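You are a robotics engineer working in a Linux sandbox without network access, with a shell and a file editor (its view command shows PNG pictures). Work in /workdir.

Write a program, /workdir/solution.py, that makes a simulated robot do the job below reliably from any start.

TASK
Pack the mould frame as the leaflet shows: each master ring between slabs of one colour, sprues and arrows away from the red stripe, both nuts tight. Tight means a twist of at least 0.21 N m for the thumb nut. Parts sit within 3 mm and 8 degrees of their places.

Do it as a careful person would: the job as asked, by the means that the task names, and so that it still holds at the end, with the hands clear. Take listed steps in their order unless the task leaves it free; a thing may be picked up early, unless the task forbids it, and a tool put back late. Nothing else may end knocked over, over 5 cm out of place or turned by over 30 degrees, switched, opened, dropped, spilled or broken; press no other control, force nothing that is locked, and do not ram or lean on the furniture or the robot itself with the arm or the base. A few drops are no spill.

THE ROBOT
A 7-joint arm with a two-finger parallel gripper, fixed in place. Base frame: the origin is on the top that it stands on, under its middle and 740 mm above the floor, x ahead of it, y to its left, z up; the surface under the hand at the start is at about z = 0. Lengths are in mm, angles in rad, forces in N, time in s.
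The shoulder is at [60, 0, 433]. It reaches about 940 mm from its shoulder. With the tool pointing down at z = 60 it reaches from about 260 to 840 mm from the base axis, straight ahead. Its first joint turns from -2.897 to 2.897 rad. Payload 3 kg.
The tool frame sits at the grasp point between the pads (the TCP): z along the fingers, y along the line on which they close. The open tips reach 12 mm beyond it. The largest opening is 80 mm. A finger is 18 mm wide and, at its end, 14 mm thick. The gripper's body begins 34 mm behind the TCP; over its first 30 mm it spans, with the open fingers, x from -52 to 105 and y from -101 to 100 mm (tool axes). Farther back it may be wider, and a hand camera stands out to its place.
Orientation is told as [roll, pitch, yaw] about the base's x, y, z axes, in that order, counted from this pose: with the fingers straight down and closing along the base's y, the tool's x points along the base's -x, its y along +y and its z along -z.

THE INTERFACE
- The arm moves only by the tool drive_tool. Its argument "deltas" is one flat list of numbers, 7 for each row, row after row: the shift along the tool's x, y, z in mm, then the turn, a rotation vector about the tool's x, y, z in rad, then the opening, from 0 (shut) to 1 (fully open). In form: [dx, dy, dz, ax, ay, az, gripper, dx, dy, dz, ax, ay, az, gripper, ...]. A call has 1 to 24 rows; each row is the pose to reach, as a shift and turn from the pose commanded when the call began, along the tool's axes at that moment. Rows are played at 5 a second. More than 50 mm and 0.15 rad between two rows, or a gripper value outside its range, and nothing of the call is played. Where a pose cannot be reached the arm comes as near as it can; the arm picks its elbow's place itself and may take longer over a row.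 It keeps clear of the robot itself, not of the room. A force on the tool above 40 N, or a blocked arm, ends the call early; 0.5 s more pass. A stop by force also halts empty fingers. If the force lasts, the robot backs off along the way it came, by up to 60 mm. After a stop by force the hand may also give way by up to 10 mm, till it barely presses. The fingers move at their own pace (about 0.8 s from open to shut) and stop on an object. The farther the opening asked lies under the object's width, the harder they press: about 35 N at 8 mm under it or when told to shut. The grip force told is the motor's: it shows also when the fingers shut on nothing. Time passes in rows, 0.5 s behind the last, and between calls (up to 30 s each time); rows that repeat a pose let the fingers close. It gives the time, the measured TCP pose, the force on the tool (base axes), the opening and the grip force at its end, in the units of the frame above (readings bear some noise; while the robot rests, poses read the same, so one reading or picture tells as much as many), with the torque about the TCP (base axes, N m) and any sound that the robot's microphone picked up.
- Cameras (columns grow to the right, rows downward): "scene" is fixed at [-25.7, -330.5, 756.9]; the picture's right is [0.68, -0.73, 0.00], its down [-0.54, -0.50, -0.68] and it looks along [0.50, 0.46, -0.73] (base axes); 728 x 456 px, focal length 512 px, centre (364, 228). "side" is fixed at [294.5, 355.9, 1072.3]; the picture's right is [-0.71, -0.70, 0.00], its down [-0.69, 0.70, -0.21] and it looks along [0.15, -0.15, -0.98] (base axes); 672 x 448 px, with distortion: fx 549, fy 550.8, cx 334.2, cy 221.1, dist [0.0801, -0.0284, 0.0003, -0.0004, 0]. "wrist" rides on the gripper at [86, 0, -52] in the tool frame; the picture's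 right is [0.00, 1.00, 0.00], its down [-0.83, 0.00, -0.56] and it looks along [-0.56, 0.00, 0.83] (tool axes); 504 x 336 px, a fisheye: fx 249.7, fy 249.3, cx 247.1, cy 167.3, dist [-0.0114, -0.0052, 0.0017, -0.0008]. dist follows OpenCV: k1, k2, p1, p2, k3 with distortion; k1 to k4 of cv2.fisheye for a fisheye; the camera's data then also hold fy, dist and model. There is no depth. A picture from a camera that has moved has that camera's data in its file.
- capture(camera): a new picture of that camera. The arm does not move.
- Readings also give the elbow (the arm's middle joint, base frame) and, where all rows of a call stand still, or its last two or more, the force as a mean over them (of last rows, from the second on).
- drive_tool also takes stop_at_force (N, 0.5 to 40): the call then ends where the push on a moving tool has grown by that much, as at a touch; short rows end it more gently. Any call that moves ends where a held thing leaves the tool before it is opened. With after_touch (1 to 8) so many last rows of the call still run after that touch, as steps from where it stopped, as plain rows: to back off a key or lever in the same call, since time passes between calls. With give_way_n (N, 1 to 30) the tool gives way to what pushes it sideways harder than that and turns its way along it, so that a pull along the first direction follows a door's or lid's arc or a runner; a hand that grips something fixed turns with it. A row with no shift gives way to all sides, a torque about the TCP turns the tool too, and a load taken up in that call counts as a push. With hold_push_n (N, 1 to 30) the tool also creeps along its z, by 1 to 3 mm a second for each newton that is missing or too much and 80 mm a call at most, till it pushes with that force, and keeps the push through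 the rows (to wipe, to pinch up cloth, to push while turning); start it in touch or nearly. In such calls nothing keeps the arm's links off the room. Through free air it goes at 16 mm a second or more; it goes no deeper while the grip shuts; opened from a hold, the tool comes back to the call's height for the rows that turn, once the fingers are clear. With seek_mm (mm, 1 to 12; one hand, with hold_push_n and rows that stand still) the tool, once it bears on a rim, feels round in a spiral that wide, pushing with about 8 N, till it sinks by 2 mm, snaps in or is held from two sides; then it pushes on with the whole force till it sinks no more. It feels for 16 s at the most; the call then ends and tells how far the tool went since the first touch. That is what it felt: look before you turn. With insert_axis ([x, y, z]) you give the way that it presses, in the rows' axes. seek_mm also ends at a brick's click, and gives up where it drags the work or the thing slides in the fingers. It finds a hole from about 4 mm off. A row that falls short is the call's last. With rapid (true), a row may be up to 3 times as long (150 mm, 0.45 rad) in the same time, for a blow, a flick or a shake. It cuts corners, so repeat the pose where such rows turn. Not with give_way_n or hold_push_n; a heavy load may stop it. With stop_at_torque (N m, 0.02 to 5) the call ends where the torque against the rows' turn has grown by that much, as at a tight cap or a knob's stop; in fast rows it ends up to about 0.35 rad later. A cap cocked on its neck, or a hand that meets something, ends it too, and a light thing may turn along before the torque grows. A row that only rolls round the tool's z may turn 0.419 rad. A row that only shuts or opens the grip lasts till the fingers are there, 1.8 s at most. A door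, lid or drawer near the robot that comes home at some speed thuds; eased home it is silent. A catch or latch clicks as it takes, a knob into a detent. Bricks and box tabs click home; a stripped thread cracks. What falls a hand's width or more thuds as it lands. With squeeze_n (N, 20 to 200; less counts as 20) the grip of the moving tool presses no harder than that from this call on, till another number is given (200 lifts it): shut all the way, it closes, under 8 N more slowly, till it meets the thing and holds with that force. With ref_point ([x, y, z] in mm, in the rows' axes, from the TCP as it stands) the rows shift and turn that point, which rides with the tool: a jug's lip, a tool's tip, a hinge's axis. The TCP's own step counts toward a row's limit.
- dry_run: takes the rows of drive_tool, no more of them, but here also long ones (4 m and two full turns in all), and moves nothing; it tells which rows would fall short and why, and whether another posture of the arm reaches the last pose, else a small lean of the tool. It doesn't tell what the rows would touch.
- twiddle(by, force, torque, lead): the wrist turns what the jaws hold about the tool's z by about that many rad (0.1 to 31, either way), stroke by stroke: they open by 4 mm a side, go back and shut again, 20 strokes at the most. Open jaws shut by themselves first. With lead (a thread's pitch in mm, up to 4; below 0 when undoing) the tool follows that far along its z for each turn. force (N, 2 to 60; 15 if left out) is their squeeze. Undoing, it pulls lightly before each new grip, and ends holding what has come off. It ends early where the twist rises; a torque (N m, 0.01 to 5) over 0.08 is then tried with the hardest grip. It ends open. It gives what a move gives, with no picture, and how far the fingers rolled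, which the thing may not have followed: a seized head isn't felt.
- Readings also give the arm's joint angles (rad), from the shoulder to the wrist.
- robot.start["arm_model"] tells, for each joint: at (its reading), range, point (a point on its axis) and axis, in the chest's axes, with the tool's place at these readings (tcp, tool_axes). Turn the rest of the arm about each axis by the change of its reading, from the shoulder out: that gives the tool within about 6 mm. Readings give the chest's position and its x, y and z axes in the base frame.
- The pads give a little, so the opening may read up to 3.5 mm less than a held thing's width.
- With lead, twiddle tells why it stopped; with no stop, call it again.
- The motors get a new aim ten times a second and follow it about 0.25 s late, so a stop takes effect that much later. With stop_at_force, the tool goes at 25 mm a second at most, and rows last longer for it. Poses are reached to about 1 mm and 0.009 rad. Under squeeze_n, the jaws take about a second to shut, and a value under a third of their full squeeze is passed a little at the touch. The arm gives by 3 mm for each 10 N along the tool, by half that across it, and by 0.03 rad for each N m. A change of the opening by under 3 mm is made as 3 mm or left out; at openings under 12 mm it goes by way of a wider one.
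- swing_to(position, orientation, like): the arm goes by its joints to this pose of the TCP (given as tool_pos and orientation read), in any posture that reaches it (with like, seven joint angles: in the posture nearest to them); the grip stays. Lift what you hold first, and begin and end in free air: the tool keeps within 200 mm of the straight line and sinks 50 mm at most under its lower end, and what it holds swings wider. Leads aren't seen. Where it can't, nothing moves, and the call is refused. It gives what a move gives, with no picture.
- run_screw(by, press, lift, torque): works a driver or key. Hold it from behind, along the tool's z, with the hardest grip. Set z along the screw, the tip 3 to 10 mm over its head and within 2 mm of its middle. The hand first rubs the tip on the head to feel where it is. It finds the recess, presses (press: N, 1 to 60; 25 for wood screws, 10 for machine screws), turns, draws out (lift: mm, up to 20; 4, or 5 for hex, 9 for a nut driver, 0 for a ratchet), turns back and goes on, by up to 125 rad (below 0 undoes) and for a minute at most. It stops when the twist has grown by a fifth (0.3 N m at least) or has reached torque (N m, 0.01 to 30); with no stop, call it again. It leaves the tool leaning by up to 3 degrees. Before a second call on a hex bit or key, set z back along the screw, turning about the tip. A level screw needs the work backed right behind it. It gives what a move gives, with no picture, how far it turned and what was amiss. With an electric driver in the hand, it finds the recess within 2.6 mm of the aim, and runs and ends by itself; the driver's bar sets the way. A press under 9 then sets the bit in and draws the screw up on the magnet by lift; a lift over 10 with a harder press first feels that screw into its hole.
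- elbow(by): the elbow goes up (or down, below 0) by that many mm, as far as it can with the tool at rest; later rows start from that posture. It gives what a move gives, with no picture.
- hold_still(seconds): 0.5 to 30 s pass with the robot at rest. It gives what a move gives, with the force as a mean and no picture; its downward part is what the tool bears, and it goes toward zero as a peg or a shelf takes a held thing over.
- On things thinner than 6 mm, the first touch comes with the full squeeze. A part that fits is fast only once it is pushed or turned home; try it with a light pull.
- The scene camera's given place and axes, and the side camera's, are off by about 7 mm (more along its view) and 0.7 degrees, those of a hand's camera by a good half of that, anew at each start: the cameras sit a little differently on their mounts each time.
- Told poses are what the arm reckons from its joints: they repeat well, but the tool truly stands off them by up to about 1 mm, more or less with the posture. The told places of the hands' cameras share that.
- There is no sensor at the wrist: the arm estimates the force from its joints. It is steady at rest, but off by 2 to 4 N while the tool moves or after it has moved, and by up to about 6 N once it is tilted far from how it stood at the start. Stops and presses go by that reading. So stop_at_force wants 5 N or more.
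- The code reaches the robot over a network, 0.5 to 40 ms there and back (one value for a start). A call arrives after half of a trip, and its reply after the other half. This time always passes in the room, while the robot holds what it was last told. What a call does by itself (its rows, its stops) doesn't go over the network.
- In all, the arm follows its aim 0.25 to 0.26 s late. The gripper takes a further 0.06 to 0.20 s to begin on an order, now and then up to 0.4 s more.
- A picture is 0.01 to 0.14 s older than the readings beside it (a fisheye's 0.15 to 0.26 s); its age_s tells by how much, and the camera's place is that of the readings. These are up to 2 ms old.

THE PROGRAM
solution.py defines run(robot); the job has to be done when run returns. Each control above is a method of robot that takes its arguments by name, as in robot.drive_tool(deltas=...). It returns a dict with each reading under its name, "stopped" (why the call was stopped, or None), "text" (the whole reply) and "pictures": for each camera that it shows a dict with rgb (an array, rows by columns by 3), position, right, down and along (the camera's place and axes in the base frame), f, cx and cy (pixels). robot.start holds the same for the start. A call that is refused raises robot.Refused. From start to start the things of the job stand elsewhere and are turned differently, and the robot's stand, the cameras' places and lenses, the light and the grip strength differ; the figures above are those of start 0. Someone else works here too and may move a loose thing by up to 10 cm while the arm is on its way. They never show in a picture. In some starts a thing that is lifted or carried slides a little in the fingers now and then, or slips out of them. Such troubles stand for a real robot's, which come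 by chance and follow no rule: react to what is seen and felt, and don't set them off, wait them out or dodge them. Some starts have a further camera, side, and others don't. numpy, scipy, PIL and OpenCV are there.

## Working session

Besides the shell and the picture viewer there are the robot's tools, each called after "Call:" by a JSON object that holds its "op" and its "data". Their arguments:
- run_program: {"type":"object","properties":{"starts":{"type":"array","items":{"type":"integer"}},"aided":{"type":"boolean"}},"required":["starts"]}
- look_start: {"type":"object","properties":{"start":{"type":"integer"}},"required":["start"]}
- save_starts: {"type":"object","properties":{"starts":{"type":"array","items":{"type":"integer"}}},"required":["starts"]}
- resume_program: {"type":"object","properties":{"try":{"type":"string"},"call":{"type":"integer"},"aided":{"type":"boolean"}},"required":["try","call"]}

Start 0 reads:
time: 0.0
tool_pos: [415.8, -188.7, 272.4]
orientation: [0.0, 0.0, 0.0]
wrist_force: [0.0, 0.0, 0.0]
ft_torque: [0.0, 0.0, 0.0]
grip_width: 79.9
grip_force: 0.0
joint angles: [-0.485, -0.141, -0.002, 2.709, -0.002, 0.574, -0.487]
elbow: [93.1, -18.1, 756.9]
chest position: [-0.0, -0.0, 433.0]
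chest axes: [[1.0, -0.0002, 0.0], [0.0002, 1.0, 0.0], [0.0, 0.0, 1.0]]
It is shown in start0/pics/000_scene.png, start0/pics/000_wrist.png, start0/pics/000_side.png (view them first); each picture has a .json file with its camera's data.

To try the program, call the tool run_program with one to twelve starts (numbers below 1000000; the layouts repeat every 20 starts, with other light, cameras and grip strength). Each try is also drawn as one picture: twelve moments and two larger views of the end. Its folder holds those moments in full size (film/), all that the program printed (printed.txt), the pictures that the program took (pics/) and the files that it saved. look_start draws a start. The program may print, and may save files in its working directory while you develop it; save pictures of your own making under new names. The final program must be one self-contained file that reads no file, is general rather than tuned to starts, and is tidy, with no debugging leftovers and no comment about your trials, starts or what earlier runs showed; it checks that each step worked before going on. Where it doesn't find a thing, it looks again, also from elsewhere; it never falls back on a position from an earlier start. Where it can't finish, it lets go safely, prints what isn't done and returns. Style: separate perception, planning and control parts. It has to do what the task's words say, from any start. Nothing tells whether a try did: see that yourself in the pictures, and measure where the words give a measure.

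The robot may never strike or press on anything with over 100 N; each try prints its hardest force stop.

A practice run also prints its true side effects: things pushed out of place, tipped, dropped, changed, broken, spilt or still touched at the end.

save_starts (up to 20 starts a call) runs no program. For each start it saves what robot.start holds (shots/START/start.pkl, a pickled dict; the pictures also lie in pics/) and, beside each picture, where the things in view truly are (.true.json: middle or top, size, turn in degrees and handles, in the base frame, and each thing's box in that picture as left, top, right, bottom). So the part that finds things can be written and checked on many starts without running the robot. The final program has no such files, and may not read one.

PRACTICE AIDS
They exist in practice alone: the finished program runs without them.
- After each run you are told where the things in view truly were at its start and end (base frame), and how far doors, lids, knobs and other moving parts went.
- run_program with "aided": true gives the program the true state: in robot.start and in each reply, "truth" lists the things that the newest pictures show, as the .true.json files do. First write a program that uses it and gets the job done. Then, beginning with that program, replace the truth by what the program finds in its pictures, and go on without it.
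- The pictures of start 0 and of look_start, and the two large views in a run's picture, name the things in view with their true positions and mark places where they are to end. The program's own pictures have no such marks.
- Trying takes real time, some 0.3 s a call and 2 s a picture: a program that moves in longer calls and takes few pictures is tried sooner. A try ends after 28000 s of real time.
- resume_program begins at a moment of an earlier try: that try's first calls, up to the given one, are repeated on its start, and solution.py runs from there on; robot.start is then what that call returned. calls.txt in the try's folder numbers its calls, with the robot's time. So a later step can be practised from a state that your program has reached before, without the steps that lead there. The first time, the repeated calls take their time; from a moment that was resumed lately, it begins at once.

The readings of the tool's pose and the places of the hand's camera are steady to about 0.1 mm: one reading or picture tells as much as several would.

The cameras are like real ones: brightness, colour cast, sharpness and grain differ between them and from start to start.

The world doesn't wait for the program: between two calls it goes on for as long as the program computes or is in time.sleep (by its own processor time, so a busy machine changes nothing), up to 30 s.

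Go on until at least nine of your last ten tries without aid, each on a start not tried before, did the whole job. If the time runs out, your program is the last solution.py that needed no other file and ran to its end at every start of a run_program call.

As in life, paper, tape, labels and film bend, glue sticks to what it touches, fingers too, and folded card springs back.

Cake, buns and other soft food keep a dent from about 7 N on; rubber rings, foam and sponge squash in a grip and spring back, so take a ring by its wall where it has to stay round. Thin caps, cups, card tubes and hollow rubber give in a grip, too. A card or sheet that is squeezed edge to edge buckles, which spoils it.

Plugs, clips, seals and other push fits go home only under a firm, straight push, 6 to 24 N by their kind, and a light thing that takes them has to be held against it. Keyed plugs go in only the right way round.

```bash
cd /workdir; ls -laR . | head -50; cat start0/pics/*.json; nproc; free -g
```

```text
.:
total 16
drwxr-xr-x  4 agent agent 4096 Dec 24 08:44 .
drwxr-xr-x 22 root  root  4096 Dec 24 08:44 ..
drwxr-xr-x  2 agent agent 4096 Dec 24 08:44 pics
drwxr-xr-x  3 agent agent 4096 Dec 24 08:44 start0

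./pics:
total 8
drwxr-xr-x 2 agent agent 4096 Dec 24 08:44 .
drwxr-xr-x 4 agent agent 4096 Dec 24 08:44 ..

./start0:
total 12
drwxr-xr-x 3 agent agent 4096 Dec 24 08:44 .
drwxr-xr-x 4 agent agent 4096 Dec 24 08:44 ..
drwxr-xr-x 2 agent agent 4096 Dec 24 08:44 pics

./start0/pics:
total 1244
drwxr-xr-x 2 agent agent   4096 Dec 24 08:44 .
drwxr-xr-x 3 agent agent   4096 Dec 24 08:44 ..
-rw-r--r-- 1 agent agent    195 Jan  1  1970 000_scene.json
-rw-r--r-- 1 agent agent 515501 Jan  1  1970 000_scene.png
-rw-r--r-- 1 agent agent    276 Jan  1  1970 000_side.json
-rw-r--r-- 1 agent agent 448845 Jan  1  1970 000_side.png
-rw-r--r-- 1 agent agent    271 Jan  1  1970 000_wrist.json
-rw-r--r-- 1 agent agent 284319 Jan  1  1970 000_wrist.png
{"position": [-25.7, -330.5, 756.9], "right": [0.6793, -0.7339, 0.0], "down": [-0.5387, -0.4986, -0.6791], "along": [0.4984, 0.4613, -0.734], "f": 512.4, "cx": 364.0, "cy": 228.0, "age_s": 0.118}{"position": [294.5, 355.9, 1072.3], "right": [-0.7135, -0.7007, 0.0], "down": [-0.6852, 0.6977, -0.2091], "along": [0.1465, -0.1492, -0.9779], "f": 549.0, "cx": 334.2, "cy": 221.1, "fy": 550.8, "dist": [0.0801, -0.0284, 0.0003, -0.0004, 0], "model": "radial", "age_s": 0.108}{"position": [330.0, -187.1, 325.1], "right": [0.0007, 1.0, 0.0015], "down": [0.8271, -0.0013, 0.5622], "along": [0.5622, 0.0009, -0.8271], "f": 249.7, "cx": 247.1, "cy": 167.3, "fy": 249.3, "dist": [-0.0114, -0.0052, 0.0017, -0.0008], "model": "fisheye", "age_s": 0.207}2
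               total        used        free      shared  buff/cache   available
Mem:               3           0           3           0           0           3
Swap:              0           0           0
```

View /workdir/start0/pics/000_scene.png

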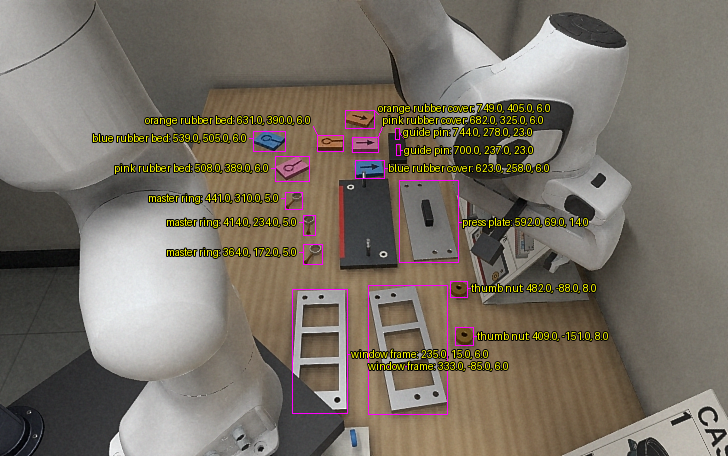

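View /workdir/start0/pics/000_wrist.png

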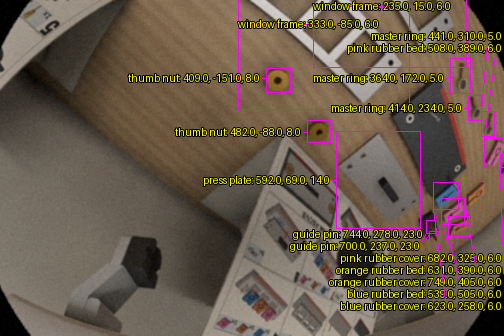

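View /workdir/start0/pics/000_side.png

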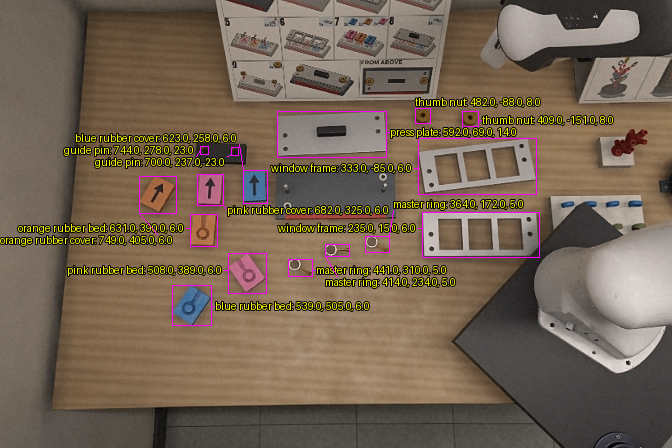

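Call:
{"op": "save_starts", "data": {"starts": [0,1,2,3,4,5,6,7,8,9,10,11,12,13,14,15,16,17,18,19]}}

```text
shots/0: start.pkl, pics/000_scene.true.json, pics/000_wrist.true.json, pics/000_side.true.json
shots/1: start.pkl, pics/000_scene.true.json, pics/000_wrist.true.json, pics/000_side.true.json
shots/2: start.pkl, pics/000_scene.true.json, pics/000_wrist.true.json, pics/000_side.true.json
shots/3: start.pkl, pics/000_scene.true.json, pics/000_wrist.true.json, pics/000_side.true.json
shots/4: start.pkl, pics/000_scene.true.json, pics/000_wrist.true.json, pics/000_side.true.json
shots/5: start.pkl, pics/000_scene.true.json, pics/000_wrist.true.json, pics/000_side.true.json
shots/6: start.pkl, pics/000_scene.true.json, pics/000_wrist.true.json, pics/000_side.true.json
shots/7: start.pkl, pics/000_scene.true.json, pics/000_wrist.true.json, pics/000_side.true.json
shots/8: start.pkl, pics/000_scene.true.json, pics/000_wrist.true.json, pics/000_side.true.json
shots/9: start.pkl, pics/000_scene.true.json, pics/000_wrist.true.json, pics/000_side.true.json
shots/10: start.pkl, pics/000_scene.true.json, pics/000_wrist.true.json, pics/000_side.true.json
shots/11: start.pkl, pics/000_scene.true.json, pics/000_wrist.true.json, pics/000_side.true.json
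shots/12: start.pkl, pics/000_scene.true.json, pics/000_wrist.true.json, pics/000_side.true.json
shots/13: start.pkl, pics/000_scene.true.json, pics/000_wrist.true.json, pics/000_side.true.json
shots/14: start.pkl, pics/000_scene.true.json, pics/000_wrist.true.json, pics/000_side.true.json
shots/15: start.pkl, pics/000_scene.true.json, pics/000_wrist.true.json, pics/000_side.true.json
shots/16: start.pkl, pics/000_scene.true.json, pics/000_wrist.true.json, pics/000_side.true.json
shots/17: start.pkl, pics/000_scene.true.json, pics/000_wrist.true.json, pics/000_side.true.json
shots/18: start.pkl, pics/000_scene.true.json, pics/000_wrist.true.json, pics/000_side.true.json
shots/19: start.pkl, pics/000_scene.true.json, pics/000_wrist.true.json, pics/000_side.true.json
```

```bash
cd /workdir; ls shots/0 shots/0/pics; cat shots/0/pics/000_side.true.json; python3 -c "
import pickle
d=pickle.load(open('shots/0/start.pkl','rb'))
for k,v in d.items():
    if k!='pictures': print(k,v)
for k,v in d['pictures'].items():
    print(k,{a:b for a,b in v.items() if a!='rgb'}, v['rgb'].shape)
"; python3 -V; pip list 2>/dev/null
```

```text
shots/0:
pics
start.pkl

shots/0/pics:
000_scene.json
000_scene.png
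000_scene.true.json
000_side.json
000_side.png
000_side.true.json
000_wrist.json
000_wrist.png
000_wrist.true.json
{"time_s": 0.0, "things": [{"name": "guide pin", "centre": [744.0, 278.0, 23.0], "size": [8.0, 8.0, 38.0], "yaw": 43.0, "tilt": 0, "foot_top_z": [4.0, 42.0], "box": [200, 146, 208, 154]}, {"name": "guide pin", "centre": [700.0, 237.0, 23.0], "size": [8.0, 8.0, 38.0], "yaw": 43.0, "tilt": 0, "foot_top_z": [4.0, 42.0], "box": [231, 147, 238, 155]}, {"name": "window frame", "centre": [235.0, 15.0, 6.0], "size": [222.0, 86.0, 12.0], "yaw": -135.0, "tilt": 0, "foot_top_z": [0.0, 12.0], "box": [422, 212, 539, 257]}, {"name": "window frame", "centre": [333.0, -85.0, 6.0], "size": [222.0, 86.0, 12.0], "yaw": -129.0, "tilt": 0, "foot_top_z": [0.0, 12.0], "box": [418, 138, 536, 194]}, {"name": "pink rubber bed", "centre": [508.0, 389.0, 6.0], "size": [45.0, 61.0, 12.0], "yaw": -99.0, "tilt": 0, "foot_top_z": [0.0, 12.0], "box": [228, 253, 266, 293]}, {"name": "pink rubber cover", "centre": [682.0, 325.0, 6.0], "size": [45.0, 61.0, 12.0], "yaw": -137.0, "tilt": 0, "foot_top_z": [0.0, 12.0], "box": [197, 174, 223, 205]}, {"name": "master ring", "centre": [441.0, 310.0, 5.0], "size": [23.0, 48.0, 9.0], "yaw": 104.0, "tilt": 0, "foot_top_z": [0.0, 9.0], "box": [288, 259, 312, 276]}, {"name": "orange rubber bed", "centre": [631.0, 390.0, 6.0], "size": [45.0, 61.0, 12.0], "yaw": -138.0, "tilt": 0, "foot_top_z": [0.0, 12.0], "box": [190, 214, 217, 246]}, {"name": "orange rubber cover", "centre": [749.0, 405.0, 6.0], "size": [45.0, 61.0, 12.0], "yaw": -162.0, "tilt": 0, "foot_top_z": [0.0, 12.0], "box": [139, 176, 176, 213]}, {"name": "master ring", "centre": [414.0, 234.0, 5.0], "size": [23.0, 48.0, 9.0], "yaw": 135.0, "tilt": 0, "foot_top_z": [0.0, 9.0], "box": [325, 244, 349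, 256]}, {"name": "blue rubber bed", "centre": [539.0, 505.0, 6.0], "size": [45.0, 61.0, 12.0], "yaw": -168.0, "tilt": 0, "foot_top_z": [0.0, 12.0], "box": [172, 285, 211, 325]}, {"name": "blue rubber cover", "centre": [623.0, 258.0, 6.0], "size": [45.0, 61.0, 12.0], "yaw": -133.0, "tilt": 0, "foot_top_z": [0.0, 12.0], "box": [243, 170, 267, 203]}, {"name": "master ring", "centre": [364.0, 172.0, 5.0], "size": [23.0, 48.0, 9.0], "yaw": 105.0, "tilt": 0, "foot_top_z": [0.0, 9.0], "box": [365, 236, 389, 252]}, {"name": "press plate", "centre": [592.0, 69.0, 14.0], "size": [222.0, 86.0, 28.0], "yaw": -133.0, "tilt": 0, "foot_top_z": [0.0, 28.0], "box": [277, 111, 386, 157]}, {"name": "thumb nut", "centre": [482.0, -88.0, 8.0], "size": [30.0, 30.0, 16.0], "yaw": 61.0, "tilt": 0, "foot_top_z": [0.0, 16.0], "box": [415, 108, 430, 123]}, {"name": "thumb nut", "centre": [409.0, -151.0, 8.0], "size": [30.0, 30.0, 16.0], "yaw": 82.0, "tilt": 0, "foot_top_z": [0.0, 16.0], "box": [462, 111, 478, 126]}]}stopped None
text time: 0.0
tool_pos: [415.8, -188.7, 272.4]
orientation: [0.0, 0.0, 0.0]
wrist_force: [0.0, 0.0, 0.0]
ft_torque: [0.0, 0.0, 0.0]
grip_width: 79.9
grip_force: 0.0
joint angles: [-0.485, -0.141, -0.002, 2.709, -0.002, 0.574, -0.487]
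elbow: [93.1, -18.1, 756.9]
chest position: [-0.0, -0.0, 433.0]
chest axes: [[1.0, -0.0002, 0.0], [0.0002, 1.0, 0.0], [0.0, 0.0, 1.0]]
time 0.0
tool_pos [415.8, -188.7, 272.4]
orientation [0.0, 0.0, 0.0]
wrist_force [0.0, 0.0, 0.0]
ft_torque [0.0, 0.0, 0.0]
grip_width 79.9
grip_force 0.0
joint angles [-0.485, -0.141, -0.002, 2.709, -0.002, 0.574, -0.487]
elbow [93.1, -18.1, 756.9]
chest position [-0.0, -0.0, 433.0]
chest axes [[1.0, -0.0002, 0.0], [0.0002, 1.0, 0.0], [0.0, 0.0, 1.0]]
arm_model {'at': [-0.48503, -0.1405, -0.00244, 2.7091, -0.00105, 0.57369, -0.4866], 'range': [[-2.86234, 2.86234], [-1.72788, 1.72788], [-2.86234, 2.86234], [0.10472, 3.03687], [-2.86234, 2.86234], [-0.57596, 3.12414], [-3.64774, 2.07694]], 'point': [[60.0, 0.0, 0.0], [60.0, 0.0, 0.0], [20.8, 20.6, 312.9], [93.0, -17.6, 324.5], [338.2, -147.5, 46.5], [338.2, -147.5, 46.5], [415.9, -188.7, -60.5]], 'axis': [[0.0, 0.0, 1.0], [0.4662, 0.8847, 0.0], [-0.1239, 0.0653, 0.9901], [0.4684, 0.8835, 0.0003], [0.4791, -0.2537, -0.8403], [0.4676, 0.8839, -0.0002], [-0.0008, 0.0002, -1.0]], 'slides': [False, False, False, False, False, False, False], 'tcp': [415.9, -188.6, -160.5], 'tool_axes': [[-1.0, -0.0001, 0.0008], [0.0, 1.0, 0.0002], [-0.0008, 0.0002, -1.0]]}
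scene {'position': array([ -25.7, -330.5,  756.9]), 'right': array([ 0.6793, -0.7339,  0.    ]), 'down': array([-0.5387, -0.4986, -0.6791]), 'along': array([ 0.4984,  0.4613, -0.734 ]), 'f': 512.4, 'cx': 364.0, 'cy': 228.0, 'age_s': 0.118} (456, 728, 3)
wrist {'position': array([ 330. , -187.1,  325.1]), 'right': array([7.0e-04, 1.0e+00, 1.5e-03]), 'down': array([ 0.8271, -0.0013,  0.5622]), 'along': array([ 0.5622,  0.0009, -0.8271]), 'f': 249.7, 'cx': 247.1, 'cy': 167.3, 'fy': 249.3, 'dist': array([-0.0114, -0.0052,  0.0017, -0.0008]), 'model': 'fisheye', 'age_s': 0.207} (336, 504, 3)
side {'position': array([ 294.5,  355.9, 1072.3]), 'right': array([-0.7135, -0.7007,  0.    ]), 'down': array([-0.6852,  0.6977, -0.2091]), 'along': array([ 0.1465, -0.1492, -0.9779]), 'f': 549.0, 'cx': 334.2, 'cy': 221.1, 'fy': 550.8, 'dist': array([ 0.0801, -0.0284,  0.0003, -0.0004,  0.    ]), 'model': 'radial', 'age_s': 0.108} (448, 672, 3)
Python 3.13.15
```

```bash
cd /workdir; mkdir -p tmp; python3 -c "
import pickle,cv2,numpy as np
print(cv2.__version__, np.__version__)
import scipy; print(scipy.__version__)
for g in range(5):
    rows=[]
    for s in range(g*4,g*4+4):
        d=pickle.load(open(f'shots/{s}/start.pkl','rb'))
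        print(s,d['tool_pos'],d['orientation'],d['joint angles'],d['chest position'],{k:(v['rgb'].shape,v['position'].tolist(),v['f'],v.get('model')) for k,v in d['pictures'].items()})
        r=[]
        for k in ['scene','side','wrist']:
            im=np.zeros((460,730 if k!='wrist' else 520,3),np.uint8)
            if k in d['pictures']:
                a=d['pictures'][k]['rgb'][:460,:im.shape[1]]
                im[:a.shape[0],:a.shape[1]]=a
            r.append(im)
        rows.append(np.hstack(r))
    cv2.imwrite(f'tmp/g{g}.png',np.vstack(rows)[:,:,::-1])
"
```

```text
4.12.0 2.3.5
1.16.1
0 [415.8, -188.7, 272.4] [0.0, 0.0, 0.0] [-0.485, -0.141, -0.002, 2.709, -0.002, 0.574, -0.487] [-0.0, -0.0, 433.0] {'scene': ((456, 728, 3), [-25.7, -330.5, 756.9], 512.4, None), 'wrist': ((336, 504, 3), [330.0, -187.1, 325.1], 249.7, 'fisheye'), 'side': ((448, 672, 3), [294.5, 355.9, 1072.3], 549.0, 'radial')}
1 [385.4, -205.2, 327.9] [-0.002, -0.002, 0.004] [-0.529, -0.337, -0.035, 2.724, -0.019, 0.752, -0.553] [-0.0, 0.0, 433.0] {'scene': ((456, 728, 3), [-61.7, -201.3, 806.7], 554.8, None), 'wrist': ((336, 504, 3), [300.0, -205.1, 380.1], 249.7, 'fisheye'), 'side': ((448, 672, 3), [223.1, 271.0, 1054.7], 505.0, 'radial')}
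2 [478.7, 78.6, 325.0] [0.0, 0.0, -0.002] [0.147, -0.201, 0.04, 2.601, 0.012, 0.742, 0.178] [-0.0, 0.1, 433.2] {'scene': ((456, 728, 3), [399.4, 495.0, 548.0], 267.4, None), 'wrist': ((336, 504, 3), [392.6, 77.6, 377.3], 249.7, 'fisheye'), 'side': ((448, 672, 3), [168.3, -535.5, 642.2], 469.4, 'radial')}
3 [149.9, -385.6, 251.8] [0.0, 0.0, 0.0] [-1.335, -0.099, -0.007, 2.738, -0.002, 0.503, -1.34] [-0.0, 0.0, 433.1] {'scene': ((456, 728, 3), [317.7, 56.6, 1053.2], 542.1, None), 'wrist': ((336, 504, 3), [62.1, -385.9, 304.3], 249.7, 'fisheye'), 'side': ((448, 672, 3), [779.3, -408.6, 1370.7], 592.7, 'radial')}
4 [359.9, 323.3, 302.1] [0.0, 0.002, -0.002] [0.766, -0.108, 0.056, 2.571, 0.01, 0.681, 0.817] [-0.1, 0.1, 432.8] {'scene': ((456, 728, 3), [204.8, -338.0, 882.3], 453.8, None), 'wrist': ((336, 504, 3), [272.5, 322.9, 354.7], 249.7, 'fisheye'), 'side': ((448, 672, 3), [507.5, 489.0, 1026.9], 459.7, 'radial')}
5 [126.0, -418.3, 347.0] [0.0, 0.0, 0.002] [-1.403, -0.253, -0.012, 2.587, -0.003, 0.808, -1.414] [0.0, -0.1, 433.1] {'scene': ((456, 728, 3), [-170.4, -41.6, 813.7], 514.5, None), 'wrist': ((336, 504, 3), [38.6, -419.3, 399.5], 249.7, 'fisheye'), 'side': ((448, 672, 3), [632.7, -6.2, 1057.4], 396.0, 'radial')}
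6 [391.5, -224.0, 285.5] [0.0, 0.0, 0.0] [-0.592, -0.183, -0.002, 2.71, 0.0, 0.614, -0.593] [-0.1, -0.1, 433.1] {'scene': ((456, 728, 3), [397.9, 644.6, 548.8], 249.1, None), 'wrist': ((336, 504, 3), [304.2, -222.9, 338.1], 249.7, 'fisheye'), 'side': ((448, 672, 3), [-40.6, -416.5, 628.8], 498.7, 'radial')}
7 [123.7, -374.8, 292.2] [0.0, 0.0, 0.0] [-1.384, -0.26, -0.019, 2.768, -0.009, 0.634, -1.396] [0.1, 0.2, 433.1] {'scene': ((456, 728, 3), [395.7, 645.0, 709.6], 273.2, None), 'wrist': ((336, 504, 3), [38.0, -375.0, 344.6], 249.7, 'fisheye'), 'side': ((448, 672, 3), [-326.8, -281.1, 622.4], 488.4, 'radial')}
8 [-69.3, 550.8, 249.7] [0.0, 0.0, 0.0] [2.246, 0.347, -0.447, 2.159, 0.237, 0.681, 1.637] [0.0, 0.1, 432.9] {'scene': ((456, 728, 3), [486.8, -83.5, 816.6], 463.0, None), 'wrist': ((336, 504, 3), [-154.4, 551.5, 302.3], 249.7, 'fisheye'), 'side': ((448, 672, 3), [-2.4, 615.2, 1053.2], 521.5, 'radial')}
9 [470.9, 117.1, 309.7] [0.0, 0.0, 0.0] [0.236, -0.166, 0.042, 2.609, 0.01, 0.696, 0.271] [0.0, -0.0, 433.0] {'scene': ((456, 728, 3), [16.9, -350.2, 735.3], 471.4, None), 'wrist': ((336, 504, 3), [383.5, 116.8, 362.2], 249.7, 'fisheye'), 'side': ((448, 672, 3), [483.4, 709.5, 1340.8], 592.7, 'radial')}
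10 [293.7, 386.3, 344.5] [0.0, 0.0, 0.0] [1.0, -0.164, 0.028, 2.501, 0.005, 0.805, 1.023] [-0.1, 0.2, 433.0] {'scene': ((456, 728, 3), [402.5, 646.7, 707.4], 323.8, None), 'wrist': ((336, 504, 3), [208.2, 385.0, 397.1], 249.7, 'fisheye'), 'side': ((448, 672, 3), [-379.1, -907.7, 1135.7], 592.7, 'radial')}
11 [485.1, -6.2, 330.7] [0.0, 0.0, 0.002] [-0.007, -0.216, -0.007, 2.599, -0.002, 0.761, -0.014] [0.2, -0.0, 433.0] {'scene': ((456, 728, 3), [128.6, -510.8, 683.7], 491.4, None), 'wrist': ((336, 504, 3), [398.2, -5.0, 383.4], 249.7, 'fisheye'), 'side': ((448, 672, 3), [416.2, 484.7, 1033.4], 542.0, 'radial')}
12 [488.5, 56.8, 254.2] [0.0, 0.0, 0.0] [0.119, -0.014, 0.012, 2.621, 0.0, 0.534, 0.131] [0.1, 0.0, 433.0] {'scene': ((456, 728, 3), [484.7, 419.1, 1069.5], 518.5, None), 'wrist': ((336, 504, 3), [401.0, 57.5, 306.9], 249.7, 'fisheye'), 'side': ((448, 672, 3), [549.8, -111.0, 1408.4], 592.7, 'radial')}
13 [537.5, -156.8, 240.5] [0.0, 0.0, 0.0] [-0.374, 0.187, 0.056, 2.391, -0.019, 0.564, -0.304] [-0.1, 0.3, 432.9] {'scene': ((456, 728, 3), [-84.4, -337.3, 621.4], 511.7, None), 'wrist': ((336, 504, 3), [452.3, -156.7, 292.9], 249.7, 'fisheye'), 'side': ((448, 672, 3), [417.9, 315.6, 1056.7], 581.9, 'radial')}
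14 [454.9, -241.1, 276.2] [0.0, 0.0, -0.002] [-0.545, 0.007, -0.002, 2.517, 0.0, 0.618, -0.546] [0.1, -0.0, 433.0] {'scene': ((456, 728, 3), [-41.3, -370.3, 711.0], 517.2, None), 'wrist': ((336, 504, 3), [366.9, -240.8, 328.9], 249.7, 'fisheye'), 'side': ((448, 672, 3), [102.7, 212.0, 1015.2], 481.0, 'radial')}
15 [477.2, -85.0, 298.2] [0.0, 0.0, 0.0] [0.394, -0.171, -0.611, 2.62, -0.159, 0.67, -0.086] [-0.1, 0.1, 433.1] {'scene': ((456, 728, 3), [-5.9, -324.8, 771.5], 494.5, None), 'wrist': ((336, 504, 3), [391.9, -85.5, 350.6], 249.7, 'fisheye'), 'side': ((448, 672, 3), [370.4, 427.6, 1069.6], 529.8, 'radial')}
16 [147.6, -478.9, 347.5] [0.0, 0.0, 0.0] [-1.367, -0.068, -0.023, 2.384, -0.002, 0.826, -1.388] [0.0, 0.2, 432.9] {'scene': ((456, 728, 3), [-600.7, -231.2, 859.5], 626.4, None), 'wrist': ((336, 504, 3), [62.4, -478.6, 400.0], 249.7, 'fisheye'), 'side': ((448, 672, 3), [549.3, -16.2, 1073.2], 552.1, 'radial')}
17 [518.7, 0.4, 305.3] [0.0, 0.0, 0.0] [0.229, -0.07, -0.229, 2.513, -0.024, 0.696, 0.019] [0.1, -0.1, 433.0] {'scene': ((456, 728, 3), [219.4, -493.4, 549.7], 301.0, None), 'wrist': ((336, 504, 3), [432.9, 1.6, 357.6], 249.7, 'fisheye'), 'side': ((448, 672, 3), [12.4, -417.6, 666.3], 472.0, 'radial')}
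18 [244.6, 359.2, 343.5] [0.0, 0.0, 0.0] [1.07, -0.307, 0.028, 2.649, 0.012, 0.798, 1.087] [-0.0, -0.2, 433.1] {'scene': ((456, 728, 3), [121.2, -371.5, 768.9], 487.6, None), 'wrist': ((336, 504, 3), [159.5, 358.3, 396.0], 249.7, 'fisheye'), 'side': ((448, 672, 3), [335.0, 632.9, 1363.8], 592.7, 'radial')}
19 [464.1, 143.0, 275.9] [0.0, 0.0, 0.0] [0.284, -0.08, 0.058, 2.627, 0.007, 0.595, 0.333] [0.1, 0.1, 433.0] {'scene': ((456, 728, 3), [425.8, 787.4, 900.7], 626.4, None), 'wrist': ((336, 504, 3), [377.1, 143.5, 328.2], 249.7, 'fisheye'), 'side': ((448, 672, 3), [981.9, 236.6, 900.4], 528.7, 'radial')}
```

View /workdir/tmp/g0.png

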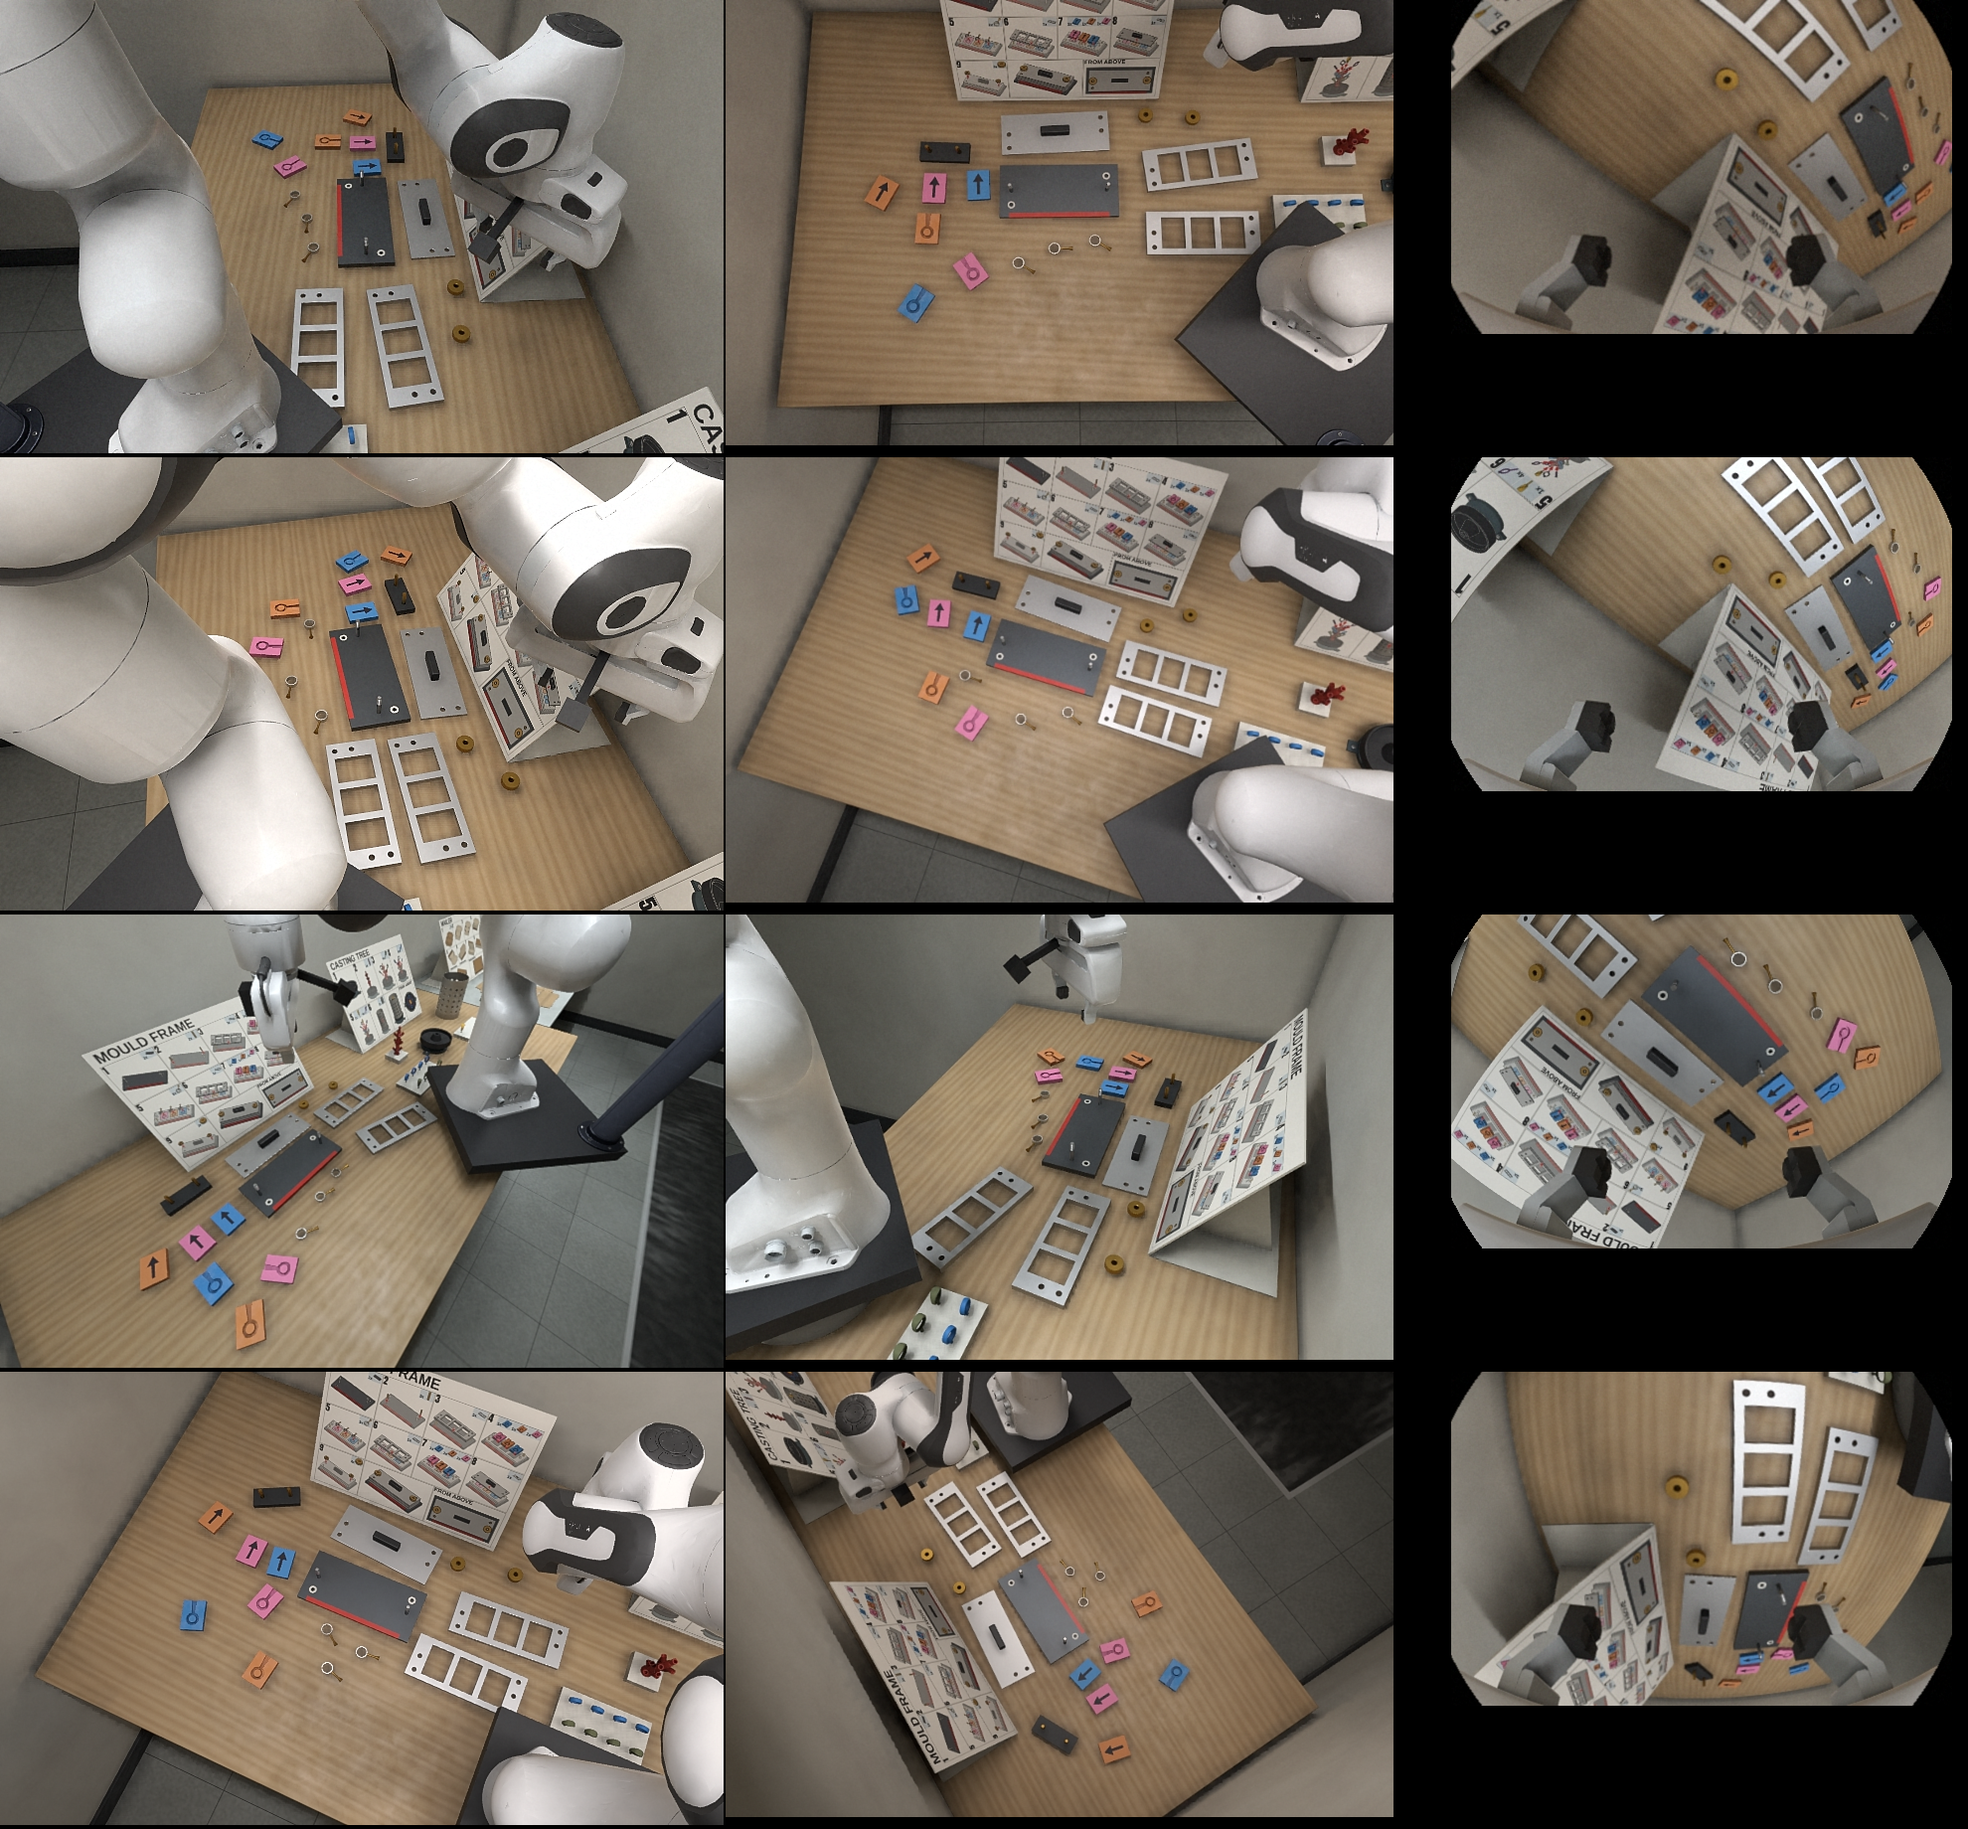

